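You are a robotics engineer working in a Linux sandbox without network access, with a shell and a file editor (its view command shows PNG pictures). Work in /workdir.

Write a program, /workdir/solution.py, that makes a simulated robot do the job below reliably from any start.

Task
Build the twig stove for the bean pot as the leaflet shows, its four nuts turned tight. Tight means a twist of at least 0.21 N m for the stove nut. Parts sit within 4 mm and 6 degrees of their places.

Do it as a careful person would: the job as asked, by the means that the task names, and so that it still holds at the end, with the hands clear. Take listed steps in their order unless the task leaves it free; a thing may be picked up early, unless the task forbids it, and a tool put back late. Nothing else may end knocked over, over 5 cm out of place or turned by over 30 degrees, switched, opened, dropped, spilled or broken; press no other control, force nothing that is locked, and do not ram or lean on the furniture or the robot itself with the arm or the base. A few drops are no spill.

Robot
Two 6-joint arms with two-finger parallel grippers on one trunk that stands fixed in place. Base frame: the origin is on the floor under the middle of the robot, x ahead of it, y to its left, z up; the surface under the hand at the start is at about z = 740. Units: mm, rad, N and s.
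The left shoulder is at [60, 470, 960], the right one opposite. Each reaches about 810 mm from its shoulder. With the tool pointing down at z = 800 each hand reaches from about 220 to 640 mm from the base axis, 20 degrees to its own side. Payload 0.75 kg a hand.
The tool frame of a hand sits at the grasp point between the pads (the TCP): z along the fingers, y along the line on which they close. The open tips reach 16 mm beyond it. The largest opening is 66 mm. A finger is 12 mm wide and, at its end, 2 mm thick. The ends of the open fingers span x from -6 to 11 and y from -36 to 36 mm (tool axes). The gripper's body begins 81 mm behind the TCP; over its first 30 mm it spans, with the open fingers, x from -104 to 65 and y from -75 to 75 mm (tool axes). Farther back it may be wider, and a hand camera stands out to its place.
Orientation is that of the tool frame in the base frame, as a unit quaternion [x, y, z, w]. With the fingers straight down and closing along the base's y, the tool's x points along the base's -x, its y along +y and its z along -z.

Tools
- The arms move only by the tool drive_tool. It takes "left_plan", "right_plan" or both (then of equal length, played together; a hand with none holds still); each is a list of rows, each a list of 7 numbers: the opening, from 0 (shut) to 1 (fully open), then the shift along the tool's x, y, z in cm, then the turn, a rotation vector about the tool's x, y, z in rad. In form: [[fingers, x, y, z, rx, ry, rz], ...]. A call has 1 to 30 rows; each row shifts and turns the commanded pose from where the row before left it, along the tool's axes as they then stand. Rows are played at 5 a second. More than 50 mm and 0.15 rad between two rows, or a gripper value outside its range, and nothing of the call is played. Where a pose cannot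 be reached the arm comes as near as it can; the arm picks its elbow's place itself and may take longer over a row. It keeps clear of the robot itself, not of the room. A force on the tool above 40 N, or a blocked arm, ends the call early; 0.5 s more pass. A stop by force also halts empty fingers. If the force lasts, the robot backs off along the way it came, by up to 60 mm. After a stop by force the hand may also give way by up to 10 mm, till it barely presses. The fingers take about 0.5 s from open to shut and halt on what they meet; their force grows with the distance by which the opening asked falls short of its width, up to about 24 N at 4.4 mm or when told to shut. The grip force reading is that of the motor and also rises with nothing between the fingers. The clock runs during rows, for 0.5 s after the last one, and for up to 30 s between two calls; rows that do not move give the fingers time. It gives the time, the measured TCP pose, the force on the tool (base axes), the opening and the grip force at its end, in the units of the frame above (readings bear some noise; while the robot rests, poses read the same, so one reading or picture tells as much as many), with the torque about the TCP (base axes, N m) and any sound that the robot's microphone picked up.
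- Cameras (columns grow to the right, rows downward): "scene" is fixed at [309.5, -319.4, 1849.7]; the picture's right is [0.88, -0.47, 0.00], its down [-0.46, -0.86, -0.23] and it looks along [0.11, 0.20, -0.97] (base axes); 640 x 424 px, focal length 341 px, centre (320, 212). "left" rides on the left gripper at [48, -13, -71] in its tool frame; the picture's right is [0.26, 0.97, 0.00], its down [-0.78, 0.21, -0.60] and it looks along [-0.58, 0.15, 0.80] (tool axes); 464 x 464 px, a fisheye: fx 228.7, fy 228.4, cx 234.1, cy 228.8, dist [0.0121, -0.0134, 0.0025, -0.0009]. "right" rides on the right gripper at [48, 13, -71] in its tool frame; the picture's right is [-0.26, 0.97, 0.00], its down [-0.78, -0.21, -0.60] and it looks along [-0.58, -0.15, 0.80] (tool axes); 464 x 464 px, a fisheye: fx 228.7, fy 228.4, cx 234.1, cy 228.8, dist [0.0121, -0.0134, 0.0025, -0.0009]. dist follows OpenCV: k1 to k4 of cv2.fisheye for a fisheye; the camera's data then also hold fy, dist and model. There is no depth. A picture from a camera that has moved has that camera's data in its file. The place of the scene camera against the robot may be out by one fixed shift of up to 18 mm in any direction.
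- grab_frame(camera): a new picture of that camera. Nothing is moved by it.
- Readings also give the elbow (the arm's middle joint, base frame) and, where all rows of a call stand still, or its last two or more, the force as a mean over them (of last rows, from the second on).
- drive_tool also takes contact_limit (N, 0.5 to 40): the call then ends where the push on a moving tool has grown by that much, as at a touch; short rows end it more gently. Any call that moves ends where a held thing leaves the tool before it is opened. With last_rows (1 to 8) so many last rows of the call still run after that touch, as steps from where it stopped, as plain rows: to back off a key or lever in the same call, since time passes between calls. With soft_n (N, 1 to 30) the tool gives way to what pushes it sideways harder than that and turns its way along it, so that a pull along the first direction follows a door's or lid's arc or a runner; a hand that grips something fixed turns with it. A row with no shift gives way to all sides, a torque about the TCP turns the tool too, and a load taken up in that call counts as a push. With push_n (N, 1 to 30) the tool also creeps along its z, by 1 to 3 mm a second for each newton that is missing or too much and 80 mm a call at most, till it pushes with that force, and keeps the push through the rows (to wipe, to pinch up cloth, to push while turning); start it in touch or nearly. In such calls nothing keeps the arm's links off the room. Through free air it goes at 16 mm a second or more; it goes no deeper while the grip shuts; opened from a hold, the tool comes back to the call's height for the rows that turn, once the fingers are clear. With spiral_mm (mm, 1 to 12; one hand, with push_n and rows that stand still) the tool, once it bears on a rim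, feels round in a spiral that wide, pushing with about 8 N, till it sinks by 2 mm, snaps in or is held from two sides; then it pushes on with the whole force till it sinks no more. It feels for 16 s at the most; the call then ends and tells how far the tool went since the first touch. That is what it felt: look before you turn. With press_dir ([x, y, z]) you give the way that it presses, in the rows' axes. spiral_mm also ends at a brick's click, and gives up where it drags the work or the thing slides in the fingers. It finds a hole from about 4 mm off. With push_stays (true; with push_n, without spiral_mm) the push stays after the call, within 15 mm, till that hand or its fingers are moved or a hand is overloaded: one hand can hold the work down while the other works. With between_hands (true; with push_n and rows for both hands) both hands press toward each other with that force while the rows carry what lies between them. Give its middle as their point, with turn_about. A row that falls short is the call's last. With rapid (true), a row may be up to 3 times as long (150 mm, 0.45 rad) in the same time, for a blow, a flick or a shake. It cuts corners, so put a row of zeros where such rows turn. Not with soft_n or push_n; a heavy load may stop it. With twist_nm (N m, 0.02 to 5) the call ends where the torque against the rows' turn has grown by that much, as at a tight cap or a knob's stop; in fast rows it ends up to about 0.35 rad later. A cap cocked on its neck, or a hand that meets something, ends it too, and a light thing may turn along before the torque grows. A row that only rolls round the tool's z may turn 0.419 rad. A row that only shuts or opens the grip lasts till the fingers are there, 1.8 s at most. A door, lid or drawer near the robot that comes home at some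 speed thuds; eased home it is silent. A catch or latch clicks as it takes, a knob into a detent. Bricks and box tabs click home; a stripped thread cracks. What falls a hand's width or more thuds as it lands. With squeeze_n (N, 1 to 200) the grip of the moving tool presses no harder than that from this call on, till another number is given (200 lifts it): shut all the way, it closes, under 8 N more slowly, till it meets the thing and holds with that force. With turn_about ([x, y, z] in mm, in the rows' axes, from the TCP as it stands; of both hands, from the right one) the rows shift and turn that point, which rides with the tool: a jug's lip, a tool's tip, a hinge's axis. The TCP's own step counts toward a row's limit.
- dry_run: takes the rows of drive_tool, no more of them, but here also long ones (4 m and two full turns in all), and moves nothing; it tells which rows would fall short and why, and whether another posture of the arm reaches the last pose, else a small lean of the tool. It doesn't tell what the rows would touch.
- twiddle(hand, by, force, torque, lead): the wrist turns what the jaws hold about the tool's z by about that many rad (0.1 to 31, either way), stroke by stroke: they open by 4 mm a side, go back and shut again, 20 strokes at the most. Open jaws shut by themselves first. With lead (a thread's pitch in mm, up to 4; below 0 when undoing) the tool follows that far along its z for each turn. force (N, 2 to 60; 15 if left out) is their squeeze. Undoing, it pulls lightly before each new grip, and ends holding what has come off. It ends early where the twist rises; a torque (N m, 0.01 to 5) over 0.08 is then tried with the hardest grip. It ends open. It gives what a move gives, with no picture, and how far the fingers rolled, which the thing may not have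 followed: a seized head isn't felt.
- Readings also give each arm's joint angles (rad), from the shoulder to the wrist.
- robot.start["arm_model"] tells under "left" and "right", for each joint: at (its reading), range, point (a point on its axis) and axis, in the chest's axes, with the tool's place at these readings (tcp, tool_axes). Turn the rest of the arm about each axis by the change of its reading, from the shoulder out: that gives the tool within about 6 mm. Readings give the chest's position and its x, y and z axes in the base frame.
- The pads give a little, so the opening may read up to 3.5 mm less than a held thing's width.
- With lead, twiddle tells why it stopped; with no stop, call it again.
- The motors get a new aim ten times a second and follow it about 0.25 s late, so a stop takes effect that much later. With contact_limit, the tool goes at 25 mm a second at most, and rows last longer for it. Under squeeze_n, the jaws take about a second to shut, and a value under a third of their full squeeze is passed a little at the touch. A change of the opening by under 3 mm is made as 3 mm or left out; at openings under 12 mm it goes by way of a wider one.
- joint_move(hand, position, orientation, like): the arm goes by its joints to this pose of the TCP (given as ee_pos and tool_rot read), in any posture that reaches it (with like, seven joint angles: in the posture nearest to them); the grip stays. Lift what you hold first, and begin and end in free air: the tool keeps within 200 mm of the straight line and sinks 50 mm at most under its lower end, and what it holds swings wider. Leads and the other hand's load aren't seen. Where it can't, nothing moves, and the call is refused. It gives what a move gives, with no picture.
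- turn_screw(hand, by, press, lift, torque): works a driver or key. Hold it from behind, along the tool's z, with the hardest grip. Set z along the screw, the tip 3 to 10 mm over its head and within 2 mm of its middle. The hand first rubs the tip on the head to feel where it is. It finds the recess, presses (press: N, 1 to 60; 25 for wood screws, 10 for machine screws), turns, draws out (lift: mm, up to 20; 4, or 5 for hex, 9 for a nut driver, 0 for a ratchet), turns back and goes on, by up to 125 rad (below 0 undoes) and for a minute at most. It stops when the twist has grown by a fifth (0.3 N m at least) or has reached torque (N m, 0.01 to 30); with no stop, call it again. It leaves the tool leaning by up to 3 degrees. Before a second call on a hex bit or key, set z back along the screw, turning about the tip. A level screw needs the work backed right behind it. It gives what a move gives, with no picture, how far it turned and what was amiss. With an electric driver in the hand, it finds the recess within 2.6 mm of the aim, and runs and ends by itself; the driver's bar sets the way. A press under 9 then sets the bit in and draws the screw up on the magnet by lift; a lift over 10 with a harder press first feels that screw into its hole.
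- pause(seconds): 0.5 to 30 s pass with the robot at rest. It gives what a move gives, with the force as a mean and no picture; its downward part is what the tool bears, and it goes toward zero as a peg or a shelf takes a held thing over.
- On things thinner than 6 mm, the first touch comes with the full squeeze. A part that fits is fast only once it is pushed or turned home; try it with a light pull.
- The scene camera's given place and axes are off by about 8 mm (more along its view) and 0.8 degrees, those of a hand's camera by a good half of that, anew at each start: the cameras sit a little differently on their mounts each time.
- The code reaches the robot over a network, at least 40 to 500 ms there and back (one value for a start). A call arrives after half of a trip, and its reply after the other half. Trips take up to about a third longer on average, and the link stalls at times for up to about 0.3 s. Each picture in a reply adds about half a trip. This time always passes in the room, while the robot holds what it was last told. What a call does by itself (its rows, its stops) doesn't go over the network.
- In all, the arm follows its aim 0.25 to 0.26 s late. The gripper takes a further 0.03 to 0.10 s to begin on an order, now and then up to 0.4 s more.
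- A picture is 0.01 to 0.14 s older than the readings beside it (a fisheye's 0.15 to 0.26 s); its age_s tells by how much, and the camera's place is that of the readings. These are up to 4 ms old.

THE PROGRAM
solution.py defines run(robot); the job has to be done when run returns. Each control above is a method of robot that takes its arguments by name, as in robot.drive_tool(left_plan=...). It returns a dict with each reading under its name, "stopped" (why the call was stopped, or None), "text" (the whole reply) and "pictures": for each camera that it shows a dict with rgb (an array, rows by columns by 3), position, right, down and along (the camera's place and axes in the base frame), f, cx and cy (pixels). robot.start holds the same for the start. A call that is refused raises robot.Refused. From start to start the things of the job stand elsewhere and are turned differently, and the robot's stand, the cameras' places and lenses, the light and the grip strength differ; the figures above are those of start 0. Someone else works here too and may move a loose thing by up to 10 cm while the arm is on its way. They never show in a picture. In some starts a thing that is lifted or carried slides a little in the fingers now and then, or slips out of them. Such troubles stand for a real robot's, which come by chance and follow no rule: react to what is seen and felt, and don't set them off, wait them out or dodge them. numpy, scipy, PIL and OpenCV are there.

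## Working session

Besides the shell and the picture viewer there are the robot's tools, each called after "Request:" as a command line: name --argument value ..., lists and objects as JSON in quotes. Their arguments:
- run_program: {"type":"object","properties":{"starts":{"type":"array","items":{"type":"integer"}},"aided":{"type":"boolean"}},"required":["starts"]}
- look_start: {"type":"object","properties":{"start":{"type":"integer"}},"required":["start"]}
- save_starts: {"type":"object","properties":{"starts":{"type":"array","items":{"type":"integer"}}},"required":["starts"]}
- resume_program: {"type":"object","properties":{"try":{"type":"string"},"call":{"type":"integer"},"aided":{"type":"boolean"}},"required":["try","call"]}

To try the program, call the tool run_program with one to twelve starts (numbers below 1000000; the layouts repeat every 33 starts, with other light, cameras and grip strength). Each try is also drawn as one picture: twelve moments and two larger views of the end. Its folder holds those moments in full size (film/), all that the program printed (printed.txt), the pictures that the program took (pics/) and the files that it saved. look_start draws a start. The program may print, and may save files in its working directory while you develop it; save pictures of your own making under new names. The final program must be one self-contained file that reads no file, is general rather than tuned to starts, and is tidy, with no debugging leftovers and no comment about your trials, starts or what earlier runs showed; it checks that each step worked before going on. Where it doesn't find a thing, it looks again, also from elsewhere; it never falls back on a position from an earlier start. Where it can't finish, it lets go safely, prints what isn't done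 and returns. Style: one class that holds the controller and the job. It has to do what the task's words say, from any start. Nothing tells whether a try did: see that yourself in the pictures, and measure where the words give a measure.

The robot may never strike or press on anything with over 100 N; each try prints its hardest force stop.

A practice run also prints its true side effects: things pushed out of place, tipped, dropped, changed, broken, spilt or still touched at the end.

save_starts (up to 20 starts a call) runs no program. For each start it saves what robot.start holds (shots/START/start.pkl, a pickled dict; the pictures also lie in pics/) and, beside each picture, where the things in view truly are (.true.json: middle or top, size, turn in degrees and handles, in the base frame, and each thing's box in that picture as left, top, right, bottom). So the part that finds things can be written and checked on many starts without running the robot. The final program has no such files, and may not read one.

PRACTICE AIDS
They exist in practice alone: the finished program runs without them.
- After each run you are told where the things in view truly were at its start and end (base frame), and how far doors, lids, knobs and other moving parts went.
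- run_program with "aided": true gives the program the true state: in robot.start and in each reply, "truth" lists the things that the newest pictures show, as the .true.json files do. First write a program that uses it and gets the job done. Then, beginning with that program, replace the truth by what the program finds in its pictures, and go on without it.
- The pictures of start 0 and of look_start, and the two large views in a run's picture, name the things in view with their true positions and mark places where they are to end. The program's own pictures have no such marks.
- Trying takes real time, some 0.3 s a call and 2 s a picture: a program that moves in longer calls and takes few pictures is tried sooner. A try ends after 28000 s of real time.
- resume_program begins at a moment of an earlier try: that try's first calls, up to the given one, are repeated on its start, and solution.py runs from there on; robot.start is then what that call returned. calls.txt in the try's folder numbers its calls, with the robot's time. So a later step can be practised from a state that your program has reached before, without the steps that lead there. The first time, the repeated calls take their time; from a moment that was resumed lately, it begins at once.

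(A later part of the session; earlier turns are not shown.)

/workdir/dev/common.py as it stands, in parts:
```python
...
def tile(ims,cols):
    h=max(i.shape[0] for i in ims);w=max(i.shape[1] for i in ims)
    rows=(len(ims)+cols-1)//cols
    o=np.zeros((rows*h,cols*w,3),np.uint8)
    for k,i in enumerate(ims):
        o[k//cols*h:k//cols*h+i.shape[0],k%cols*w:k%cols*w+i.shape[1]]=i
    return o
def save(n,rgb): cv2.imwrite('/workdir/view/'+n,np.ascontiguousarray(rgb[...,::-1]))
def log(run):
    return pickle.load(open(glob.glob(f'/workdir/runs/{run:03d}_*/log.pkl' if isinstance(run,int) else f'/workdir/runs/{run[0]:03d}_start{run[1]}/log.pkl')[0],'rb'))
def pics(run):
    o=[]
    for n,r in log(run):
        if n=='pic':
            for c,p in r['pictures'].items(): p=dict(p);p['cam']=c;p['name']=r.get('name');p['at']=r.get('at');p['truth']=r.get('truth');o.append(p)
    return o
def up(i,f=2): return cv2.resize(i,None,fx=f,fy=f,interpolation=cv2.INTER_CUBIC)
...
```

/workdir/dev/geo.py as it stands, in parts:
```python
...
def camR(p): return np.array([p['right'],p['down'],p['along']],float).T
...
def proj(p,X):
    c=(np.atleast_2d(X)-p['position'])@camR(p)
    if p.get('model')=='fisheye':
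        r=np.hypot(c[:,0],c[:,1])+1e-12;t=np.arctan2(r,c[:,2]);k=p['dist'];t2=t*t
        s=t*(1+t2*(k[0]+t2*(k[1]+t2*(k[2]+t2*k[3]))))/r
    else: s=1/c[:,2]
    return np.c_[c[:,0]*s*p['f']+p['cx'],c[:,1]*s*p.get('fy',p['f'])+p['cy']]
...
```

View /workdir/view/a.png

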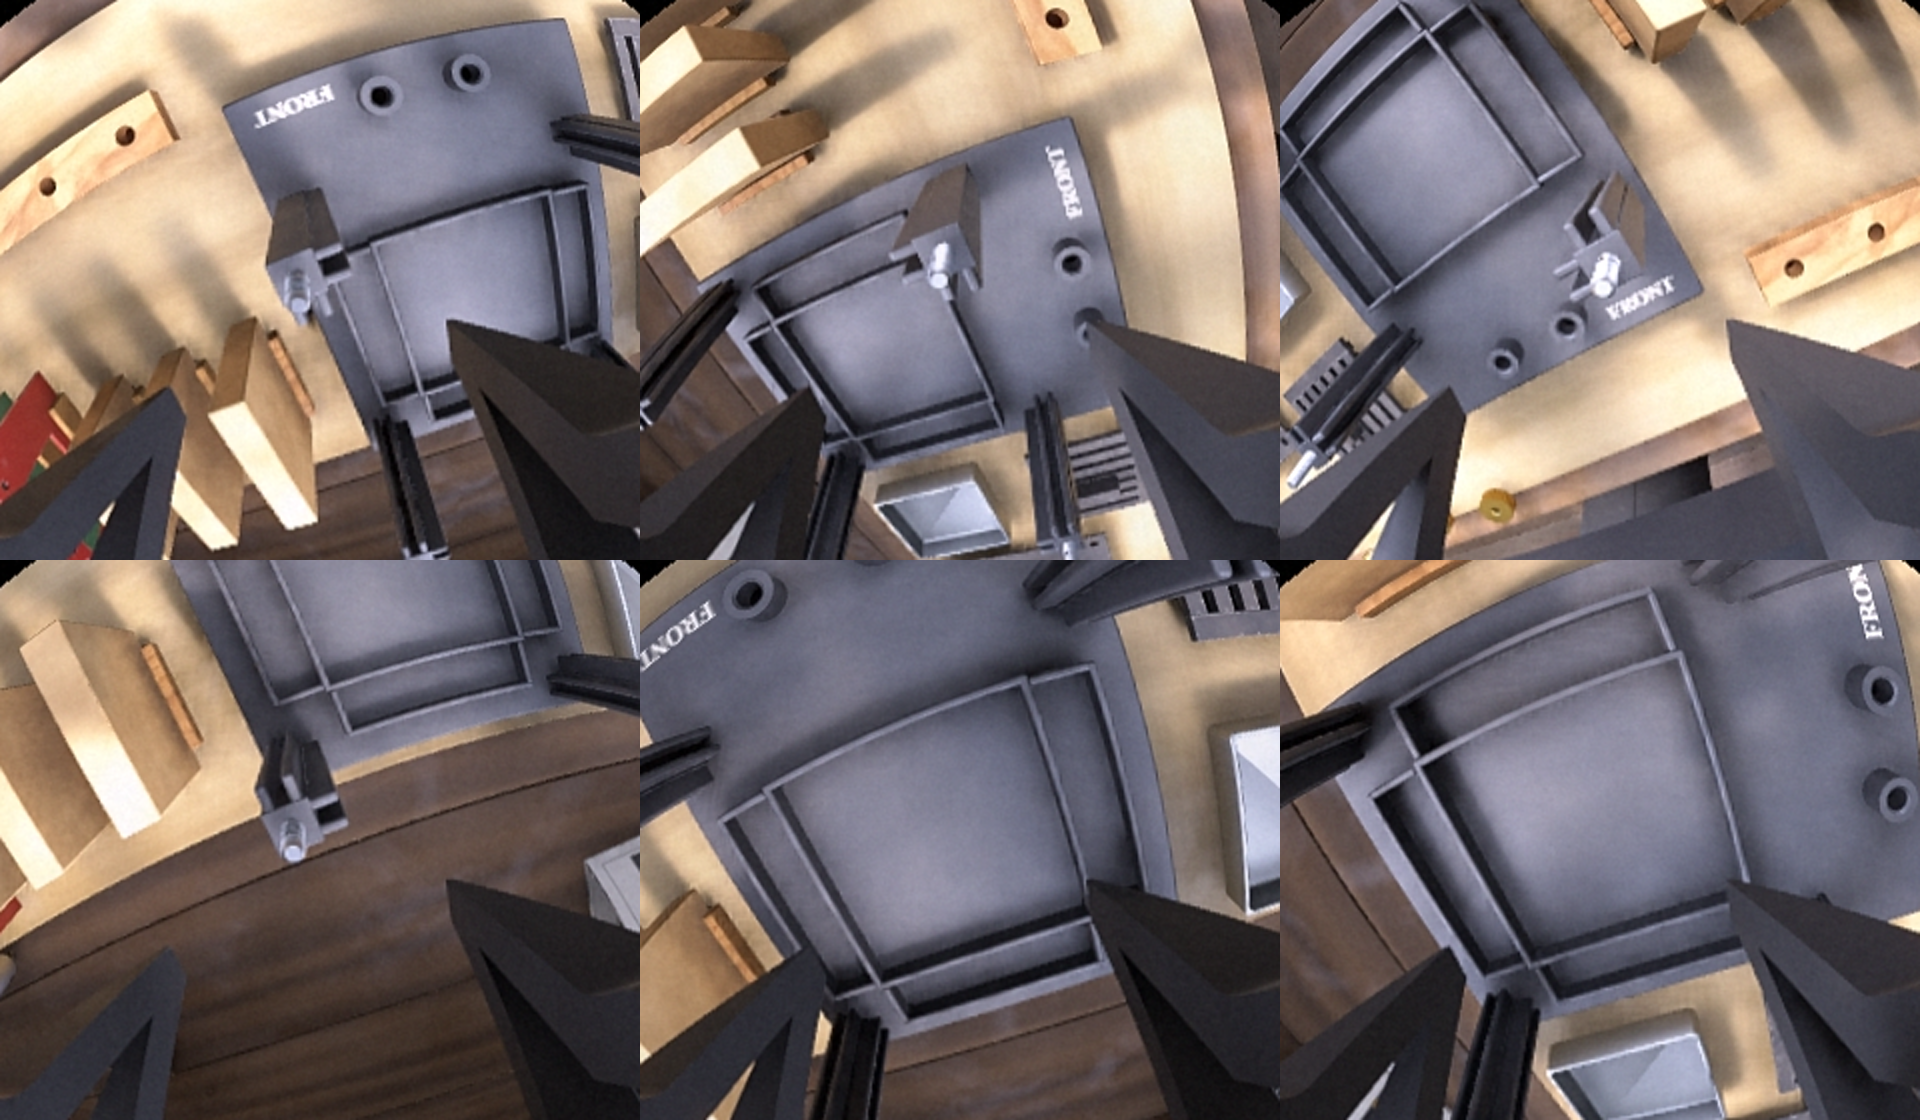

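View /workdir/view/b.png

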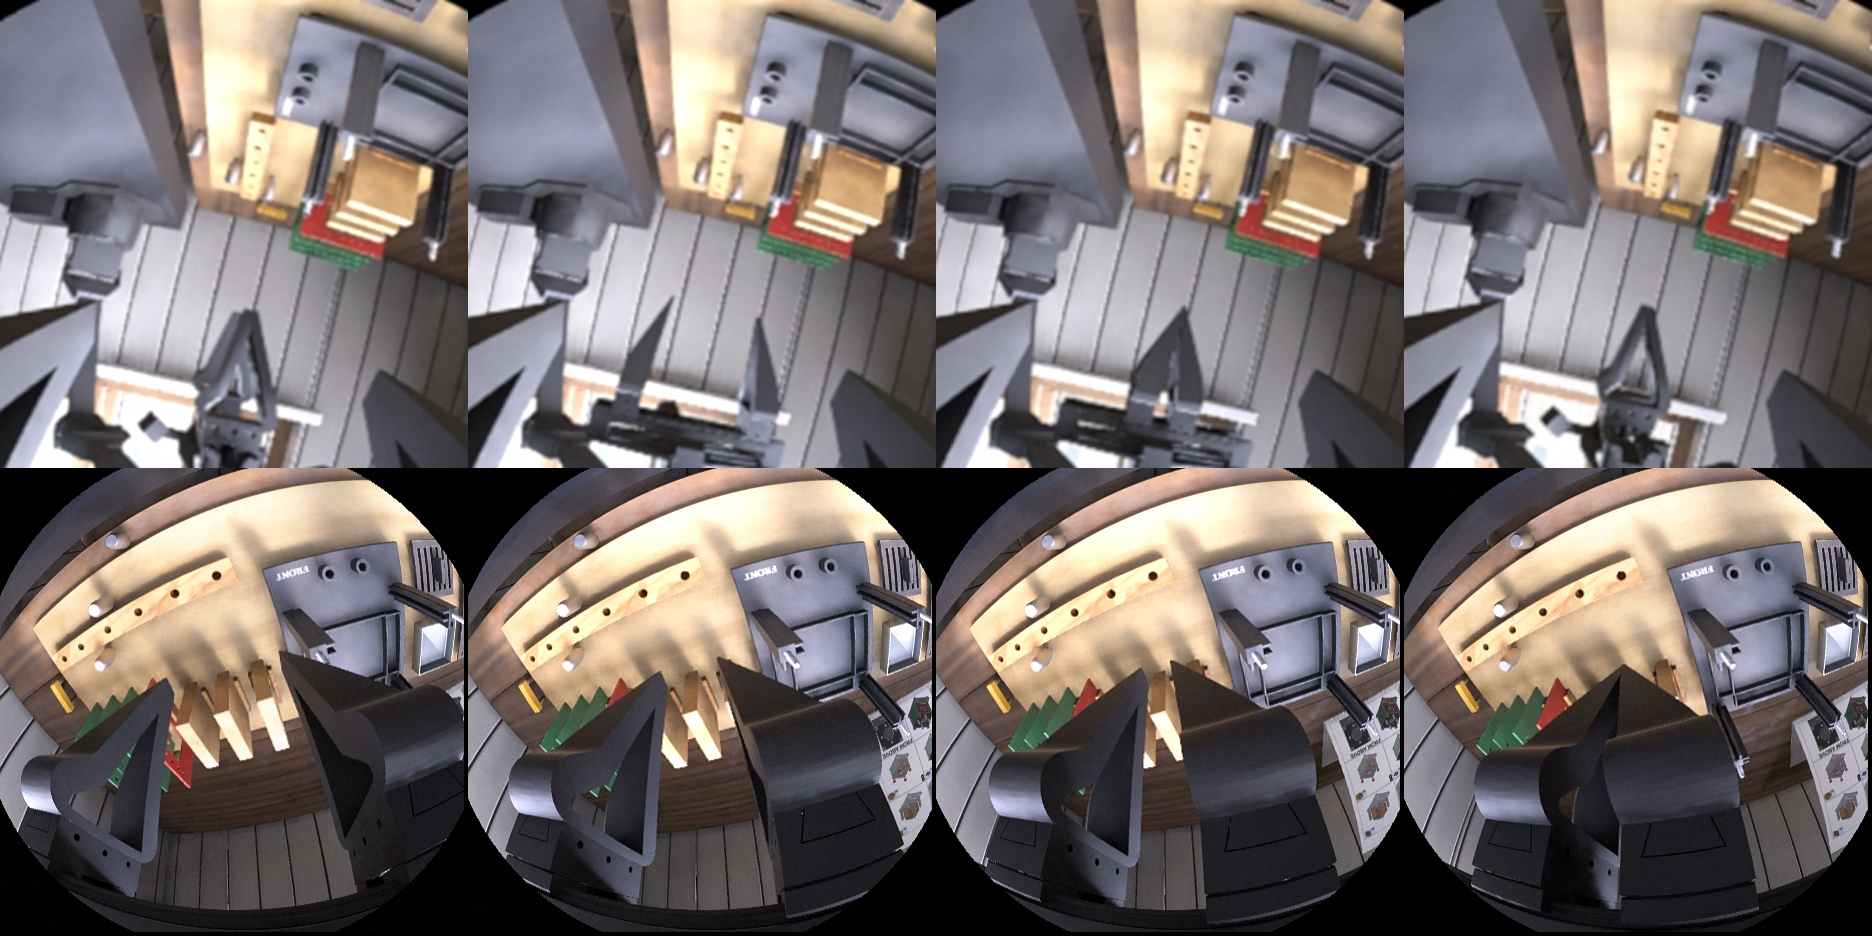

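View /workdir/view/c.png

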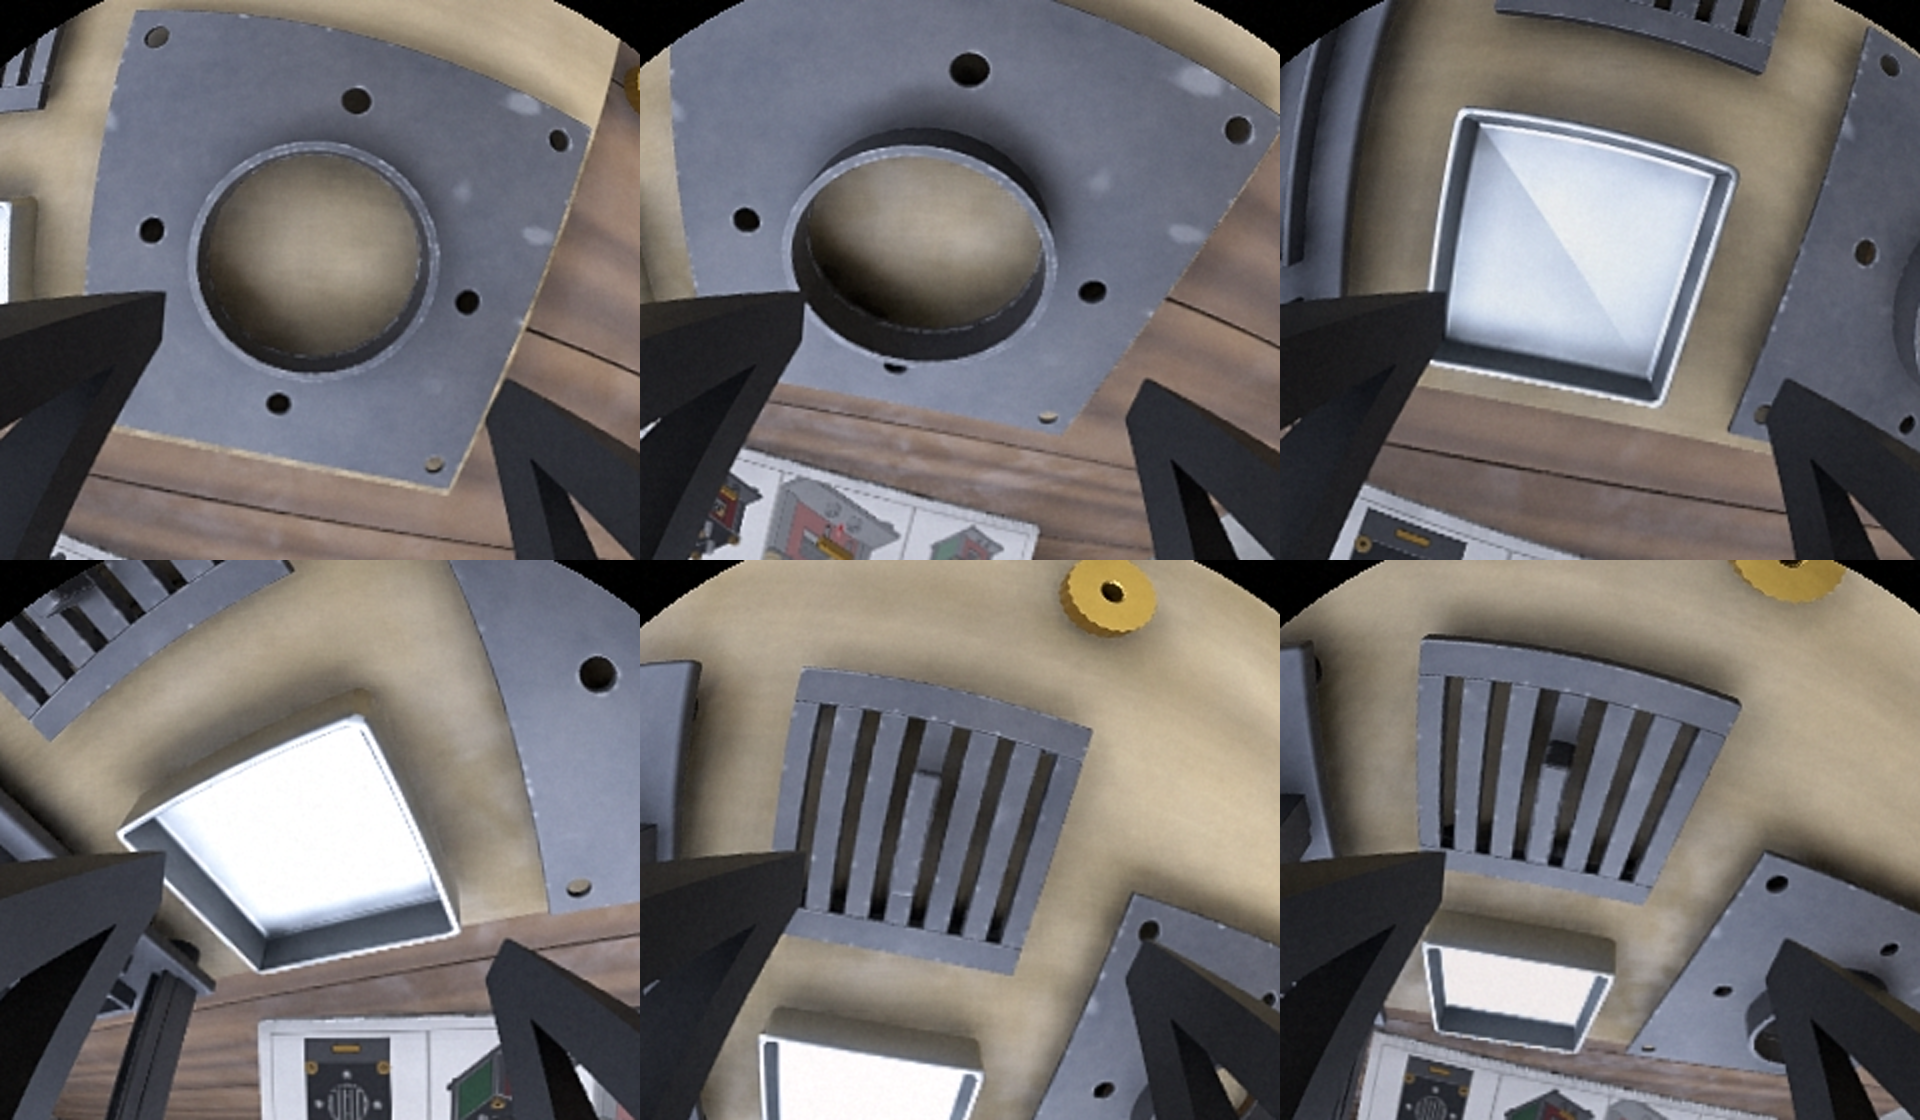

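```bash
cd /workdir/dev; cat > b0.py <<'E'
from common import *
from geo import *
from scipy.optimize import least_squares
P=pics(6)[:4]
O=[dict(pFR=(202,160),pFL=(530,15),oFR=(299,287),oFL=(563,178),wFR=(335,268),wFL=(519,196),wBR=(413,413),wBL=(569,350),sFR=(157,328),sFL=(668,115),sBR=(387,610),kFR=(326,126),kFL=(414,86)),
dict(pFL=(1644,159),oFR=(1279,171),wFR=(1326,184),wFL=(1506,264),oFL=(1541,280),wBR=(1268,353),wBL=(1425,405),sFR=(1208,103),sFL=(1703,345),sBL=(1468,603),kFR=(1443,78),kFL=(1530,123)),
dict(pFR=(664,737),pFL=(717,1037),oFR=(495,811),wFR=(514,856),wFL=(570,1027),wBR=(331,925),wBL=(416,1072),sFR=(624,774),sBR=(133,1003),sBL=(357,1266),kFR=(664,874),kFL=(680,951)),
dict(oFR=(1547,888),wFR=(1524,927),wFL=(1440,1068),wBR=(1347,846),wBL=(1286,1010),sFR=(1705,1001),sBR=(1201,752),sBL=(1137,1148),sFL=(1455,1272),kFL=(1602,1033))]
def pt(k,v):
    sx=-1 if k[1]=='F' else 1;sy=-1 if k[2]=='R' else 1
    return {'p':(-v[0],88*sy,v[1]),'o':(-v[2],v[3]*sy,v[4]),'w':(v[5]*sx,v[5]*sy,v[4]),'s':(v[6]*sx,v[6]*sy,139),'k':(-v[7],v[8]*sy,v[9])}[k[0]]
C=np.array([442.5,-108,752])
def cam(p,d):
    R=Rot.from_rotvec(d[3:]).as_matrix()@camR(p);return dict(p,position=p['position']+d[:3],right=R[:,0],down=R[:,1],along=R[:,2])
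def f(x):
    r=[]
    for i,(p,o) in enumerate(zip(P,O)):
        uv=(np.array(list(o.values()))-[928*(i%2),680*(i//2)]+.5)/2-.5
        r+=list((proj(cam(p,x[10+6*i:16+6*i]),np.array([pt(k,x) for k in o])+C)-uv).ravel())
    return r
s=least_squares(f,np.r_[135,14,46,69,26,47,76,110,18,26,np.zeros(24)])
print(s.x[:10],np.std(s.fun));d=s.x[10:].reshape(4,6);d[:,3:]*=57.3;print(d)
E
python3 b0.py
```

```text
[133.72  13.96  45.51  68.12  33.46  46.06  73.89 116.31  20.03  12.23] 2.959261364616158
[[ -4.5   12.52   3.96   2.3   -0.23  -5.91]
 [-12.51  11.07   3.79   1.28  -0.73  -5.65]
 [-15.61  -0.53  -0.64   2.26  -1.39  -5.3 ]
 [ -9.15 -12.52  -1.09   4.84  -0.27  -7.05]]
```

```bash
cd /workdir/dev; sed -i "s/'w':(v\[5\]\*sx,/'w':(v[34]*sx+v[35],/; s/'s':(v\[6\]\*sx,/'s':(v[36]*sx,/; s/np.zeros(24)\]/np.zeros(24),46,0,75]/; s/d=s.x\[10:\]/print(s.x[34:]);d=s.x[10:34]/" b0.py; python3 b0.py
```

```text
[131.87  11.85  43.86  67.59  33.54  46.19  73.29 114.55  20.12   9.89] 2.920633743568551
[45.18  1.43 72.06]
[[ -2.43  11.52   2.72   2.55  -0.17  -5.98]
 [-10.5   12.44   3.03   0.92  -0.72  -5.54]
 [-15.43  -0.03  -3.4    2.33  -1.8   -5.14]
 [-11.36 -12.08  -3.31   5.03  -1.06  -7.16]]
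```

```bash
cd /workdir/dev; cat >> b0.py <<'E'
ks=[(i,k) for i,o in enumerate(O) for k in o]
names=sorted(set(k for _,k in ks))
X0=np.array([pt(k,s.x) for k in names])
def g(x):
    r=[];X=x[24:].reshape(-1,3)
    for i,(p,o) in enumerate(zip(P,O)):
        uv=(np.array(list(o.values()))-[928*(i%2),680*(i//2)]+.5)/2-.5
        r+=list((proj(cam(p,x[6*i:6+6*i]),np.array([X[names.index(k)] for k in o])+C)-uv).ravel())
    return np.r_[r,.01*(X-X0).ravel()]
t=least_squares(g,np.r_[s.x[10:34],X0.ravel()],loss='soft_l1')
print(np.std(t.fun[:2*len(ks)]))
for n,x in zip(names,t.x[24:].reshape(-1,3)): print(n,x)
E
python3 b0.py | tail -15
```

```text
10.709809729658057
kFL [-48.84  21.09  62.34]
kFR [-48.84  21.08  62.33]
oFL [-0.57 -0.68 96.15]
oFR [-48.79  21.01  62.34]
pFL [ 2.9  15.91 82.65]
pFR [-48.85  21.08  62.32]
sBL [-48.88  21.08  62.38]
sBR [ -27.31 -394.63  211.42]
sFL [-48.86  21.1   62.36]
sFR [-48.88  21.1   62.33]
wBL [-48.62  20.8   62.66]
wBR [-48.7   20.76  62.47]
wFL [-48.84  21.08  62.35]
wFR [-48.78  21.01  62.35]
```

```bash
cd /workdir/dev; sed -i 's/\.01\*(X-X0)/.1*(X-X0)/; s/,loss=.soft_l1.//' b0.py; echo 'print([(k,tuple(np.round(r).astype(int).tolist())) for k,r in zip(ks,s.fun.reshape(-1,2))])' >> b0.py; python3 b0.py | tail -16
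```

```text
13.62391199558084
kFL [-107.64    8.54   37.51]
kFR [-111.77  -15.74   20.49]
oFL [-44.87  74.81  35.8 ]
oFR [-63.17 -57.1   45.58]
pFL [-129.44   94.13   18.16]
pFR [-133.24  -75.55   21.52]
sBL [124.71  59.87 128.01]
sBR [174.85 -93.88  52.36]
sFL [-89.52  47.43 143.08]
sFR [-101.36  -59.69  228.94]
wBL [27.63 24.44 83.58]
wBR [ 99.07 -17.97  21.76]
wFL [-54.77  25.47  77.69]
wFR [-58.07 -41.79  50.69]
[((0, 'pFR'), (0, -1)), ((0, 'pFL'), (-1, 0)), ((0, 'oFR'), (0, 1)), ((0, 'oFL'), (-1, 2)), ((0, 'wFR'), (1, 1)), ((0, 'wFL'), (0, 0)), ((0, 'wBR'), (0, 0)), ((0, 'wBL'), (0, 2)), ((0, 'sFR'), (0, 1)), ((0, 'sFL'), (0, -1)), ((0, 'sBR'), (0, 0)), ((0, 'kFR'), (3, -4)), ((0, 'kFL'), (-3, 0)), ((1, 'pFL'), (-1, 1)), ((1, 'oFR'), (2, 0)), ((1, 'wFR'), (1, 1)), ((1, 'wFL'), (1, 1)), ((1, 'oFL'), (1, 3)), ((1, 'wBR'), (0, -2)), ((1, 'wBL'), (0, 0)), ((1, 'sFR'), (0, -1)), ((1, 'sFL'), (0, 1)), ((1, 'sBL'), (0, -1)), ((1, 'kFR'), (1, -1)), ((1, 'kFL'), (-5, -4)), ((2, 'pFR'), (0, -1)), ((2, 'pFL'), (0, 1)), ((2, 'oFR'), (2, 2)), ((2, 'wFR'), (1, 1)), ((2, 'wFL'), (0, 2)), ((2, 'wBR'), (2, 1)), ((2, 'wBL'), (-2, 1)), ((2, 'sFR'), (-1, 2)), ((2, 'sBR'), (-1, -2)), ((2, 'sBL'), (-1, 1)), ((2, 'kFR'), (0, -3)), ((2, 'kFL'), (-1, -6)), ((3, 'oFR'), (2, -2)), ((3, 'wFR'), (3, -3)), ((3, 'wFL'), (2, -1)), ((3, 'wBR'), (1, -3)), ((3, 'wBL'), (3, -4)), ((3, 'sFR'), (2, -3)), ((3, 'sBR'), (-3, 3)), ((3, 'sBL'), (4, 1)), ((3, 'sFL'), (2, -1)), ((3, 'kFL'), (-17, 14))]
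```

```bash
cd /workdir/dev; sed -i 's/kFL=(1602/kFR=(1602/; s/d=s.x\[10:34\]/d=s.x[10:34].copy()/' b0.py; python3 b0.py | head -21
```

```text
[136.25  19.2   47.22  71.32  28.04  48.61  76.61 115.09  21.57  31.1 ] 0.6690963143266168
[47.56  0.29 76.74]
[[ -7.93  13.42   7.87   2.13  -0.42  -5.84]
 [-15.69   7.93   6.67   2.01  -0.79  -5.91]
 [-15.1   -4.07   4.51   2.71  -0.56  -5.83]
 [ -7.27 -12.3    5.17   3.14  -0.13  -5.88]]
0.4780466014133373
kFL [-115.66   21.94   30.06]
kFR [-114.54  -21.69   32.67]
oFL [-46.99  74.33  19.48]
oFR [-46.72 -71.41  26.86]
pFL [-136.78   88.11   20.07]
pFR [-135.64  -87.96   19.94]
sBL [ 75.93  74.3  139.96]
sBR [ 76.58 -76.93 138.53]
sFL [-75.6   76.08 139.73]
sFR [-75.84 -76.85 140.09]
wBL [46.05 49.   29.83]
wBR [ 47.83 -48.08  29.31]
wFL [-47.14  47.61  30.03]
wFR [-47.44 -48.44  28.27]
```

```bash
mkdir -p /workdir/dev/src; cd /workdir/dev/src; cat > a_head.py <<'E'
"""Builds the twig stove with two arms, guided by the hand cameras.

Lengths are in mm and angles in rad. A pose is a 4 x 4 matrix that takes points of a frame into
its parent's; a small change of pose is six numbers, a shift and a rotation vector.
"""
import itertools
from functools import cached_property

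import cv2
import numpy as np
from scipy.spatial.transform import Rotation

cv2.setNumThreads(1)

DEG = np.pi / 180
X, Y, Z = np.eye(3)


# ------------------------------------------------------------------------------------- poses

def pose(place=(0, 0, 0), turn=None):
    result = np.eye(4)
    result[:3, 3] = place
    if turn is not None:
        result[:3, :3] = turn
    return result


def rotation(vector):
    return cv2.Rodrigues(np.asarray(vector, float))[0]


def rotation_vector(matrix):
    return Rotation.from_matrix(matrix[:3, :3]).as_rotvec()


def turned(vector):
    return pose(turn=rotation(vector))


def inverse(frame):
    return pose(-frame[:3, :3].T @ frame[:3, 3], frame[:3, :3].T)


def carry(frame, points):
    return np.asarray(points) @ frame[:3, :3].T + frame[:3, 3]


def from_change(change):
    return pose(change[:3], rotation(change[3:]))


def to_change(frame):
    return np.r_[frame[:3, 3], rotation_vector(frame)]


def raised(frame, height):
    return pose((0, 0, height)) @ frame


def norm(vectors):
    return np.linalg.norm(vectors, axis=-1)


def unit(vectors):
    return vectors / (norm(vectors)[..., None] + 1e-12)


def adjoint(frame):
    """Takes a small change of pose from a frame into its parent."""
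    result = np.kron(np.eye(2), frame[:3, :3])
    result[:3, 3:] = np.cross(frame[:3, 3], frame[:3, :3].T).T
    return result


def doubt(shift, turn, about=None):
    """Covariance of a pose; shift (mm) and turn (degrees) are deviations in the frame `about`."""
    spread = np.diag(np.r_[np.ones(3) * shift, np.ones(3) * turn * DEG] ** 2)
    return spread if about is None else adjoint(about) @ spread @ adjoint(about).T


E
cat > b_shape.py <<'E'
# ------------------------------------------------------------------------------------ shapes

class Shape:
    """A solid of boxes (x0, x1, y0, y1, z0, z1) and rods (x, y, radius, z0, z1), less bores.

    Bores are given like rods. Rings (centre, axis, radius) are further outlines on its faces.
    """

    def __init__(self, boxes=(), rods=(), bores=(), rings=(), step=2.5):
        boxes = np.sort(np.array(boxes, float).reshape(-1, 3, 2))
        self.low, self.high = boxes[..., 0], boxes[..., 1]
        self.rods = np.array(rods, float).reshape(-1, 5)
        self.bores = np.array(bores, float).reshape(-1, 5)
        self.rings = rings
        self.step = step
        corners = [self.low, self.high]
        for x, y, radius, z0, z1 in self.rods:
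            corners.append([[x - radius, y - radius, z0], [x + radius, y + radius, z1]])
        corners = np.vstack(corners)
        self.bounds = np.array([corners.min(0), corners.max(0)])
        self.middle = self.bounds.mean(0)
        self.radius = norm(self.bounds[1] - self.middle)

    @staticmethod
    def _rod_distance(points, rods):
        across = np.hypot(points[:, None, 0] - rods[:, 0], points[:, None, 1] - rods[:, 1]) - rods[:, 2]
        along = np.maximum(rods[:, 3] - points[:, None, 2], points[:, None, 2] - rods[:, 4])
        outside = np.hypot(np.maximum(across, 0), np.maximum(along, 0))
        return (outside + np.minimum(np.maximum(across, along), 0)).min(1, initial=1e6)

    def distance(self, points):
        """Distance of each point from the surface, below zero inside."""
        beyond = np.maximum(self.low - points[:, None], points[:, None] - self.high)
        boxes = norm(np.maximum(beyond, 0)) + np.minimum(beyond.max(2), 0)
        solid = np.minimum(boxes.min(1, initial=1e6), self._rod_distance(points, self.rods))
        return np.maximum(solid, -self._rod_distance(points, self.bores))

    def _line(self, start, end):
        count = max(1, round(norm(end - start) / self.step))
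        share = (np.arange(count)[:, None] + 0.5) / count
        return start + share * (end - start), np.tile((end - start) / count, (count, 1))

    def _circle(self, centre, axis, radius):
        count = max(12, round(2 * np.pi * radius / self.step))
        angle = np.arange(count)[:, None] * 2 * np.pi / count
        first = np.roll(axis, 1)
        outward = np.cos(angle) * first + np.sin(angle) * np.cross(axis, first)
        return centre + radius * outward, np.cross(axis, outward) * 2 * np.pi * radius / count, outward

    @cached_property
    def creases(self):
        """Points on the solid's edges, each with the short piece of edge that it stands for."""
        pieces = []
        for low, high in zip(self.low, self.high):
            for axis, first, second in itertools.product(range(3), (0, 1), (0, 1)):
                start = np.where(np.roll([0, first, second], axis), high, low)
                end = np.where(np.roll([1, first, second], axis), high, low)
                points, runs = self._line(start, end)
                pieces.append((points, runs, np.tile(np.roll(Y, axis), (len(points), 1))))
        for x, y, radius, *heights in np.vstack([self.rods, self.bores]):
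            pieces += [self._circle(np.array([x, y, z]), Z, radius) for z in heights]
        points, runs, first = (np.vstack(column) for column in zip(*pieces))
        second = np.cross(unit(runs), first)
        filled = sum(self.distance(points + a * first + b * second) < 0
                     for a, b in itertools.product((-0.2, 0.2), repeat=2))
        rings = [self._circle(np.array(centre, float), axis, radius) for centre, axis, radius in self.rings]
        return (np.vstack([points[filled % 2 == 1]] + [ring[0] for ring in rings]),
                np.vstack([runs[filled % 2 == 1]] + [ring[1] for ring in rings]))

    def outline(self, eye):
        """The edges and rod flanks that show from this point."""
        pieces = [self.creases]
        for x, y, radius, z0, z1 in self.rods:
            away = np.hypot(eye[0] - x, eye[1] - y)
            if away > 1.2 * radius:
                for side in (-1, 1):
                    angle = np.arctan2(eye[1] - y, eye[0] - x) + side * np.arccos(radius / away)
                    foot = np.array([x + radius * np.cos(angle), y + radius * np.sin(angle), 0])
                    pieces.append(self._line(foot + z0 * Z, foot + z1 * Z))
        points, runs = (np.vstack(column) for column in zip(*pieces))
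        shown = ~self.hides(points, eye)
        return points[shown], runs[shown]

    @staticmethod
    def _through_circles(points, ways, rods):
        dx, dy = points[:, :1] - rods[:, 0], points[:, 1:2] - rods[:, 1]
        square = ways[:, :1] ** 2 + ways[:, 1:2] ** 2
        nearest = -(dx * ways[:, :1] + dy * ways[:, 1:2]) / square
        half = np.sqrt(np.maximum(nearest ** 2 - (dx * dx + dy * dy - rods[:, 2] ** 2) / square, 0))
        return nearest - half, nearest + half

    @staticmethod
    def _through_slabs(points, ways, low, high):
        enter, leave = 0.0, np.inf
        for axis in range(points.shape[1]):
            first = (low[:, axis] - points[:, axis, None]) / ways[:, axis, None]
            second = (high[:, axis] - points[:, axis, None]) / ways[:, axis, None]
            enter = np.maximum(enter, np.minimum(first, second))
            leave = np.minimum(leave, np.maximum(first, second))
        return enter, leave

    def hides(self, points, eye, margin=-0.05):
        """Which points the solid, grown by the margin, hides from the eye."""
        ways = unit(eye - points) + 1e-9
        enter, leave = self._through_slabs(points, ways, self.bounds[:1] - margin, self.bounds[1:] + margin)
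        hidden = (enter < leave)[:, 0]
        points, ways = points[hidden], ways[hidden]
        rods = self.rods + margin * np.array([0, 0, 1, -1, 1])
        box_in, box_out = self._through_slabs(points, ways, self.low - margin, self.high + margin)
        end_in, end_out = self._through_slabs(points[:, 2:], ways[:, 2:], rods[:, 3:4], rods[:, 4:])
        rod_in, rod_out = self._through_circles(points, ways, rods)
        enter = np.hstack([box_in, np.maximum(end_in, rod_in)])
        leave = np.hstack([box_out, np.minimum(end_out, rod_out)])
        struck = (enter < leave) & (enter < norm(eye - points)[:, None])
        for bore in self.bores - margin * np.array([0, 0, 1, 0, 0]):
            bore_in, bore_out = self._through_circles(points, ways, bore[None])
            struck &= (enter < bore_in) | (leave > bore_out)
        hidden[hidden] = struck.any(1)
        return hidden


E
cat > d_vision.py <<'E'
# ---------------------------------------------------------------------------------- pictures

class Match:
    """A shape's pose in the camera's frame as fitted to a picture.

    `share` is how much of its visible outline lies on edges of the picture, `length` that
    outline's length in pixels, and `information` what the picture alone tells of the pose.
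    """

    def __init__(self, frame, share=0.0, length=0.0, information=np.zeros((6, 6)), surprise=0.0):
        self.frame, self.share, self.length = frame, share, length
        self.information, self.surprise = information, surprise

    @property
    def merit(self):
        return self.share - 0.002 * self.surprise


class Picture:
    """A camera picture, with the means to fit the outlines of shapes to its edges."""

    DIRECTIONS = 8
    CONTRAST = 0.025

    def __init__(self, data):
        self.rgb = np.asarray(data["rgb"], np.uint8)
        self.focal = np.array([data["f"], data.get("fy", data["f"])])
        self.centre = np.array([data["cx"], data["cy"]])
        self.bend = np.r_[np.asarray(data["dist"])[::-1], 1]
        rows, columns = np.indices(self.rgb.shape[:2])
        self.clear = np.hypot(columns - self.centre[0], rows - self.centre[1]) < 0.525 * len(rows)
        self.clear[[0, 1, -2, -1]] = self.clear[:, [0, 1, -2, -1]] = False
        self.shade = cv2.GaussianBlur(np.log(self.rgb.astype(np.float32) + 60), (0, 0), 0.6)
        self.random = np.random.default_rng(0)

    def pixels(self, points):
        aside = np.hypot(points[..., 0], points[..., 1]) + 1e-9
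        angle = np.arctan2(aside, points[..., 2])
        scale = angle * np.polyval(self.bend, np.minimum(angle, 1.4) ** 2) / aside
        return points[..., :2] * scale[..., None] * self.focal + self.centre

    def rays(self, pixels):
        flat = (np.asarray(pixels, float) - self.centre) / self.focal
        angle = bent = norm(flat)
        for _ in range(4):
            angle = bent / np.polyval(self.bend, angle ** 2)
        return np.concatenate([unit(flat) * np.sin(angle)[..., None], np.cos(angle)[..., None]], -1)

    def _cells(self, pixels):
        rows, columns = self.clear.shape
        return (np.clip(pixels[..., 1] + 0.5, 0, rows - 1).astype(int),
                np.clip(pixels[..., 0] + 0.5, 0, columns - 1).astype(int))

    def shows(self, points):
        return self.clear[self._cells(self.pixels(points))]

    @cached_property
    def edge_nearness(self):
        """For each direction, a map that is high on edges that face that way and fades off them."""
        across = cv2.Sobel(self.shade, -1, 1, 0, scale=1 / 8)
        down = cv2.Sobel(self.shade, -1, 0, 1, scale=1 / 8)
        mean = np.full((1, 3), 1 / 3)
        xx, yy, xy = (cv2.transform(a * b, mean) for a, b in ((across, across), (down, down), (across, down)))
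        strength, facing = np.sqrt(xx + yy), np.arctan2(2 * xy, xx - yy) / 2
        rows, columns = np.indices(strength.shape, np.float32)
        dx, dy = np.cos(facing), np.sin(facing)
        beside = np.maximum(cv2.remap(strength, columns + dx, rows + dy, cv2.INTER_LINEAR),
                            cv2.remap(strength, columns - dx, rows - dy, cv2.INTER_LINEAR))
        crest = (strength >= beside) & self.clear
        worth, facing = self._worth(strength[crest]), facing[crest]
        kernels = [cv2.getStructuringElement(kind, (3, 3)) for kind in (cv2.MORPH_CROSS, cv2.MORPH_RECT)]
        maps = np.zeros((self.DIRECTIONS, *strength.shape), np.float32)
        for index, layer in enumerate(maps):
            layer[crest] = worth * np.cos(facing - index * np.pi / self.DIRECTIONS) ** 8
            for kernel in kernels * 3:
                np.maximum(layer, 0.72 * cv2.dilate(layer, kernel), out=layer)
        maps[:, ~self.clear] = 0.2
        return maps

    def _worth(self, strength):
        return strength ** 2 / (strength ** 2 + self.CONTRAST ** 2)

    def outline(self, shape, frame, others=(), most=500):
        """Evenly spread points of the shape's outline that neither it nor the others hide."""
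        points, runs = shape.outline(inverse(frame)[:3, 3])
        seen = carry(frame, points)
        length = norm(self.pixels(carry(frame, points + runs)) - self.pixels(seen)) * self.shows(seen)
        spacing = max(2.0, length.sum() / most)
        chosen = np.diff(np.floor(np.cumsum(np.minimum(length, spacing)) / spacing), prepend=0) > 0
        points, runs, seen = points[chosen], runs[chosen], seen[chosen]
        length = np.maximum(length[chosen], spacing)
        shown = np.ones(len(points), bool)
        for other, other_frame in others:
            back = inverse(other_frame)
            shown &= ~other.hides(carry(back, seen), back[:3, 3], 0.7)
        return points[shown], runs[shown], length[shown].sum()

    def _project(self, points, runs, frame):
        """Pixels and normals of outline points, and how the pixels move with the pose."""
        seen = carry(frame, points)
        pixels = self.pixels(seen)
        slope = np.stack([self.pixels(seen + 0.01 * axis) - pixels for axis in frame[:3, :3].T], -1) * 100
        along = unit(np.einsum("nij,nj->ni", slope, runs))
        return pixels, along[:, ::-1] * [1, -1], np.concatenate([slope, np.cross(points[:, None], slope)], 2)

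    def edges_across(self, pixels, normals, reach):
        """Offsets and worth of the edges that cross each normal within so many pixels."""
        offsets = np.arange(-reach - 1, reach + 1.1, 0.5)
        line = pixels[:, None] + offsets[:, None] * normals[:, None]
        aside = (normals[:, ::-1] * [1.2, -1.2])[:, None]
        left, middle, right = (cv2.remap(self.shade, (line + side * aside).astype(np.float32), None, cv2.INTER_CUBIC)
                               for side in (-1, 0, 1))
        profile = (left + middle + right) / 3
        strength = norm(profile[:, 2:] - profile[:, :-2]) / 3 ** 0.5
        skew = norm(right - left)[:, 2:-2] / 3 ** 0.5 / 2.4
        before, peak, after = strength[:, :-2], strength[:, 1:-1], strength[:, 2:]
        crest = (peak > before) & (peak >= after) & (skew < 0.7 * peak) & self.clear[self._cells(line[:, 2:-2])]
        worth = self._worth(peak) * crest * (peak / (strength.max(1, keepdims=True) + 1e-9)) ** 0.3
        places = offsets[2:-2] + crest * 0.25 * (after - before) / np.maximum(2 * peak - before - after, 1e-9)
        best = np.argsort(-worth, axis=1)[:, :3]
        return np.take_along_axis(places, best, 1), np.take_along_axis(worth, best, 1)

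    def _search(self, points, runs, guess, spread, count):
        """Promising poses within the spread about the guess, by annealed random search."""
        every = max(1, len(points) // 120)
        points = points[::every]
        _, normals, motion = self._project(points, runs[::every], guess)
        facing = np.round(np.arctan2(normals[:, 1], normals[:, 0]) / np.pi * self.DIRECTIONS).astype(int)
        root = np.linalg.cholesky(spread)
        scaled = motion.reshape(-1, 6) @ root
        sizes, ways = np.linalg.eigh(scaled.T @ scaled / len(points))
        sizes, root = np.sqrt(np.maximum(sizes, 1e-9)), root @ ways
        points = points.astype(np.float32)

        def scores(draws):
            changes = draws @ root.T
            turns = guess[:3, :3] @ Rotation.from_rotvec(changes[:, 3:]).as_matrix()
            seen = points @ turns.transpose(0, 2, 1) + carry(guess, changes[:, :3])[:, None]
            nearness = self.edge_nearness[(facing % self.DIRECTIONS, *self._cells(self.pixels(seen)))]
            return nearness.mean(1) - 0.002 * (draws ** 2).sum(1)

        draws = self.random.normal(size=(int(np.clip(12 * np.prod(1 + sizes / 2), 200, 2500)), 6))
        draws[0] = 0
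        values = scores(draws)
        for keep, tries, stride in ((24, 16, 3.0), (14, 20, 2.0), (8, 24, 1.2), (count, 30, 0.7)):
            leaders = []
            for index in np.argsort(-values)[:200]:
                if len(leaders) < keep and (norm((draws[leaders] - draws[index]) * sizes) > 2.5).all():
                    leaders.append(index)
            steps = self.random.normal(size=(len(leaders), tries, 6)) * np.minimum(0.6 * stride / sizes, 0.6)
            steps[:, 0] = 0
            trials = draws[leaders, None] + steps
            values = scores(trials.reshape(-1, 6)).reshape(-1, tries)
            draws, values = trials[np.arange(len(leaders)), values.argmax(1)], values.max(1)
        return [guess @ from_change(root @ draw) for draw in draws[values > 0.8 * values.max() - 0.01]]

    def _settle(self, points, runs, length, frame, guess, spread, widths):
        """Draws the outline onto the nearest edges, heeding ever nearer ones."""
        firmness = np.linalg.inv(spread)
        pixels, normals, motion = self._project(points, runs, frame)
        motion = np.einsum("ni,nij->nj", normals, motion)
        places, worth = self.edges_across(pixels, normals, round(2 * widths[0] + 1))
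        before, change = to_change(inverse(guess) @ frame), np.zeros(6)
        trust = min(1.0, 150 / len(points)) / 0.6 ** 2
        for width in widths:
            misses = places - (motion @ change)[:, None]
            likely = worth * np.exp(-0.5 * (misses / width) ** 2)
            weights = likely / (likely.sum(1, keepdims=True) + 0.15) * trust
            information = motion.T @ (weights.sum(1)[:, None] * motion)
            pull = motion.T @ (weights * misses).sum(1) - firmness @ (before + change)
            change = change + np.linalg.solve(information + firmness, pull)
        share = (worth * np.exp(-0.5 * ((places - (motion @ change)[:, None]) / 0.9) ** 2)).max(1).mean()
        total = before + change
        return Match(frame @ from_change(change), share, length, information, total @ firmness @ total)

    def fit(self, shape, guess, spread, others=(), count=4):
        """The best match of the shape near the guess; `count` rival poses are followed up."""
        points, runs, length = self.outline(shape, guess, others, 250)
        if len(points) < 12:
            return Match(guess)
        starts = self._search(points, runs, guess, spread, count) if count else []
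        best = max((self._settle(points, runs, length, start, guess, spread, (2, 2, 1.5, 1.5, 1, 1, 1))
                    for start in starts + [guess]), key=lambda match: match.merit)
        points, runs, length = self.outline(shape, best.frame, others)
        if len(points) < 12:
            return Match(guess)
        for widths in ((1.5, 1.5, 1.2, 1, 1), (1, 0.8, 0.7, 0.7, 0.7)):
            best = self._settle(points, runs, length, best.frame, guess, spread, widths)
        return best


E
cd ..; cat > build.sh <<'E'
cd /workdir/dev; cat src/*.py > lib.py
E
sh build.sh
cat > mv.py <<'E'
"""multi-view parametric model refinement (dev only)"""
import os
os.environ['OPENBLAS_NUM_THREADS']='1'
from common import *
from lib import *
import geo,time
def camT(p):
    u,s,v=np.linalg.svd(geo.camR(p));return pose(p['position'],u@v)
def mk(p):
    pic=Picture(p);m=np.ones((464,464),np.uint8)
    poly=np.array([[0,320],[150,205],[172,222],[160,380],[320,380],[285,190],[290,168],[464,215],[464,464],[0,464]])
    if p['cam']=='left': poly[:,0]=458-poly[:,0];poly[:6,1]-=25
    cv2.fillPoly(m,[poly],0);pic.clear&=m>0
    return pic
def draw(pic,items,f=2,crop=None):
    im=up(pic.rgb,f)
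    for k,(sh,T) in enumerate(items):
        pts,_,_=pic.outline(sh,T,[o for j,o in enumerate(items) if j!=k],most=3000)
        for u in (pic.pixels(carry(T,pts))+.5)*f-.5: cv2.circle(im,tuple(np.round(u*8).astype(int)),5,[(255,0,0),(0,255,0),(0,255,255),(255,0,255)][k%4],-1,cv2.LINE_AA,3)
    if crop is not None: im=im[int(crop[1]*f):int(crop[3]*f),int(crop[0]*f):int(crop[2]*f)]
    return im
def refine(make,par,free,pics_,Ts,iters=6,w0=1.5,verbose=True):
    par=dict(par)
    for it in range(iters):
        sh=make(**par);shs=[make(**dict(par,**{k:par[k]+.02})) for k in free]
        nf=len(free);H=np.eye(nf)*.3;g=np.zeros(nf);keep=[];res=[]
        width=max(.7,w0*.75**it)
        for pic,T in zip(pics_,Ts):
            pts,runs,_=pic.outline(sh,T,most=2000)
            pix,nor,mo=pic._project(pts,runs,T);J=np.einsum('ni,nij->nj',nor,mo)
            from scipy.spatial import cKDTree
            K=[]
            for s2 in shs:
                p2,r2=s2.outline(inverse(T)[:3,3])
                d,ii=cKDTree(np.c_[p2,5*np.abs(unit(r2))]).query(np.c_[pts,5*np.abs(unit(runs))])
                k=((p2[ii]-pts)*J[:,:3]).sum(1)/.02;k[np.abs(k)>2.5*norm(J[:,:3])]=0;K.append(k)
            K=np.array(K).reshape(nf,-1).T
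            pl,wo=pic.edges_across(pix,nor,4)
            li=wo*np.exp(-.5*(pl/width)**2);w=li/(li.sum(1,keepdims=True)+.15);W=w.sum(1);r=(w*pl).sum(1)
            A=np.linalg.inv(J.T@(W[:,None]*J)+np.linalg.inv(doubt(5,2)));B=J.T@(W[:,None]*K)
            H+=K.T@(W[:,None]*K)-B.T@A@B;g+=K.T@r-B.T@A@(J.T@r);keep.append((A,B,J.T@r));res.append(li.max(1).mean())
        d=np.linalg.solve(H,g)*1.3
        for k,v in zip(free,d): par[k]+=v
        for i,(A,B,b) in enumerate(keep): Ts[i]=Ts[i]@from_change(A@(1.3*b-B@d))
    if verbose: print({k:round(float(par[k]),2) for k in free},np.round(res,2))
    return par
E
cat > b1.py <<'E'
from mv import *
def base(hw=88,back=88,front=135,pz=18,pz0=12,rz=29,wi=46,wo=49,pi=69,po=72,el=45.5,eo=48,s=76,co=83,ci=69,ch=61,so=78.5,si=73.5,cho=81,chi=71,tz=117,cz=117,sr=4,top=139,kx=114,ky=21,kr=9,kb=5,kz=31):
    B=[(-front,back,-hw,hw,pz0,pz)];R=[];O=[]
    for a in(-1,1):
        B+=[(a*wi,a*wo,-wo,wo,pz,rz),(-wo,wo,a*wi,a*wo,pz,rz),(-eo,eo,a*pi,a*po,pz,rz),(wi,po,a*el,a*eo,pz,rz)]
        R+=[(-kx,a*ky,kr,pz,kz)];O+=[(-kx,a*ky,kb,pz,kz)]
        for b in(-1,1):
            B+=[(b*el,b*eo,a*wi,a*po,pz,rz),(a*ci,a*co,b*ci,b*co,pz,tz)]
            for u,v in((so,cho),(chi,si)): B+=[(a*ch,a*s,b*u,b*v,pz,cz),(a*u,a*v,b*ch,b*s,pz,cz)]
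            R+=[(a*s,b*s,sr,tz,top)]
    B+=[(pi,po,-eo,eo,pz,rz)]
    return Shape(B,R,O)
import inspect
def defaults(f): return {k:v.default for k,v in inspect.signature(f).parameters.items()}
if __name__=='__main__':
    P=pics(6)[:13]+pics((7,6))[:14];W=pose((442.5,-108,752))
    PP=[mk(p) for p in P];sh=base();Ts=[]
    for p,pic in zip(P,PP):
        g=inverse(camT(p))@W;t=time.time()
        m=pic.fit(sh,g,doubt(6,3,inverse(g)@pose((0,0,60))))
        m=pic.fit(sh,m.frame,doubt(3,1.5,inverse(g)@pose((0,0,60))))
        Ts.append(m.frame);print('%.2f %.2fs'%(m.share,time.time()-t),end=' | ')
    par=defaults(base);free=[k for k in par if k not in('hw','top')]
    for i in range(2): par=refine(base,par,free,PP,Ts,4)
    pickle.dump((par,Ts),open('b1.pkl','wb'))
    save('a.png',tile([draw(PP[i],[(base(**par),Ts[i])],3,(60,0,380,320)) for i in(0,15)],2))
E
time python3 b1.py
```

```text
0.68 0.26s | 0.65 0.13s | 0.67 0.12s | 0.61 0.12s | 0.65 0.12s | 0.65 0.12s | 0.67 0.12s | 0.67 0.13s | 0.64 0.12s | 0.67 0.12s | 0.67 0.12s | 0.68 0.12s | 0.62 0.12s | 0.69 0.11s | 0.63 0.12s | 0.66 0.11s | 0.66 0.11s | 0.64 0.11s | 0.63 0.11s | 0.66 0.11s | 0.65 0.11s | 0.68 0.12s | 0.63 0.12s | 0.60 0.13s | 0.66 0.13s | 0.62 0.13s | 0.67 0.12s | {'back': 87.96, 'front': 135.02, 'pz': 18.24, 'pz0': 18.28, 'rz': 27.49, 'wi': 46.73, 'wo': 48.63, 'pi': 70.46, 'po': 71.03, 'el': 45.18, 'eo': 47.06, 's': 75.59, 'co': 82.58, 'ci': 68.79, 'ch': 60.75, 'so': 78.15, 'si': 73.14, 'cho': 80.69, 'chi': 70.3, 'tz': 118.95, 'cz': 117.99, 'sr': 2.82, 'kx': 113.86, 'ky': 21.15, 'kr': 8.98, 'kb': 4.56, 'kz': 31.98} [0.63 0.63 0.63 0.6  0.64 0.64 0.63 0.63 0.64 0.63 0.67 0.65 0.64 0.66 0.6  0.64 0.63 0.64 0.6  0.62 0.61 0.67 0.62 0.61 0.66 0.62 0.72]
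{'back': 88.38, 'front': 135.05, 'pz': 18.49, 'pz0': 18.98, 'rz': 27.19, 'wi': 47.4, 'wo': 48.11, 'pi': 71.49, 'po': 71.26, 'el': 45.75, 'eo': 46.62, 's': 75.35, 'co': 82.42, 'ci': 68.66, 'ch': 60.64, 'so': 77.98, 'si': 72.98, 'cho': 80.49, 'chi': 70.06, 'tz': 119.8, 'cz': 118.88, 'sr': 2.62, 'kx': 113.59, 'ky': 21.13, 'kr': 8.96, 'kb': 4.6, 'kz': 32.49} [0.6  0.63 0.66 0.61 0.57 0.64 0.6  0.61 0.61 0.59 0.62 0.63 0.66 0.67 0.62 0.63 0.65 0.6  0.52 0.62 0.56 0.58 0.56 0.52 0.58 0.54 0.54]
real	0m55.873s
user	0m55.427s
sys	0m0.326s
```

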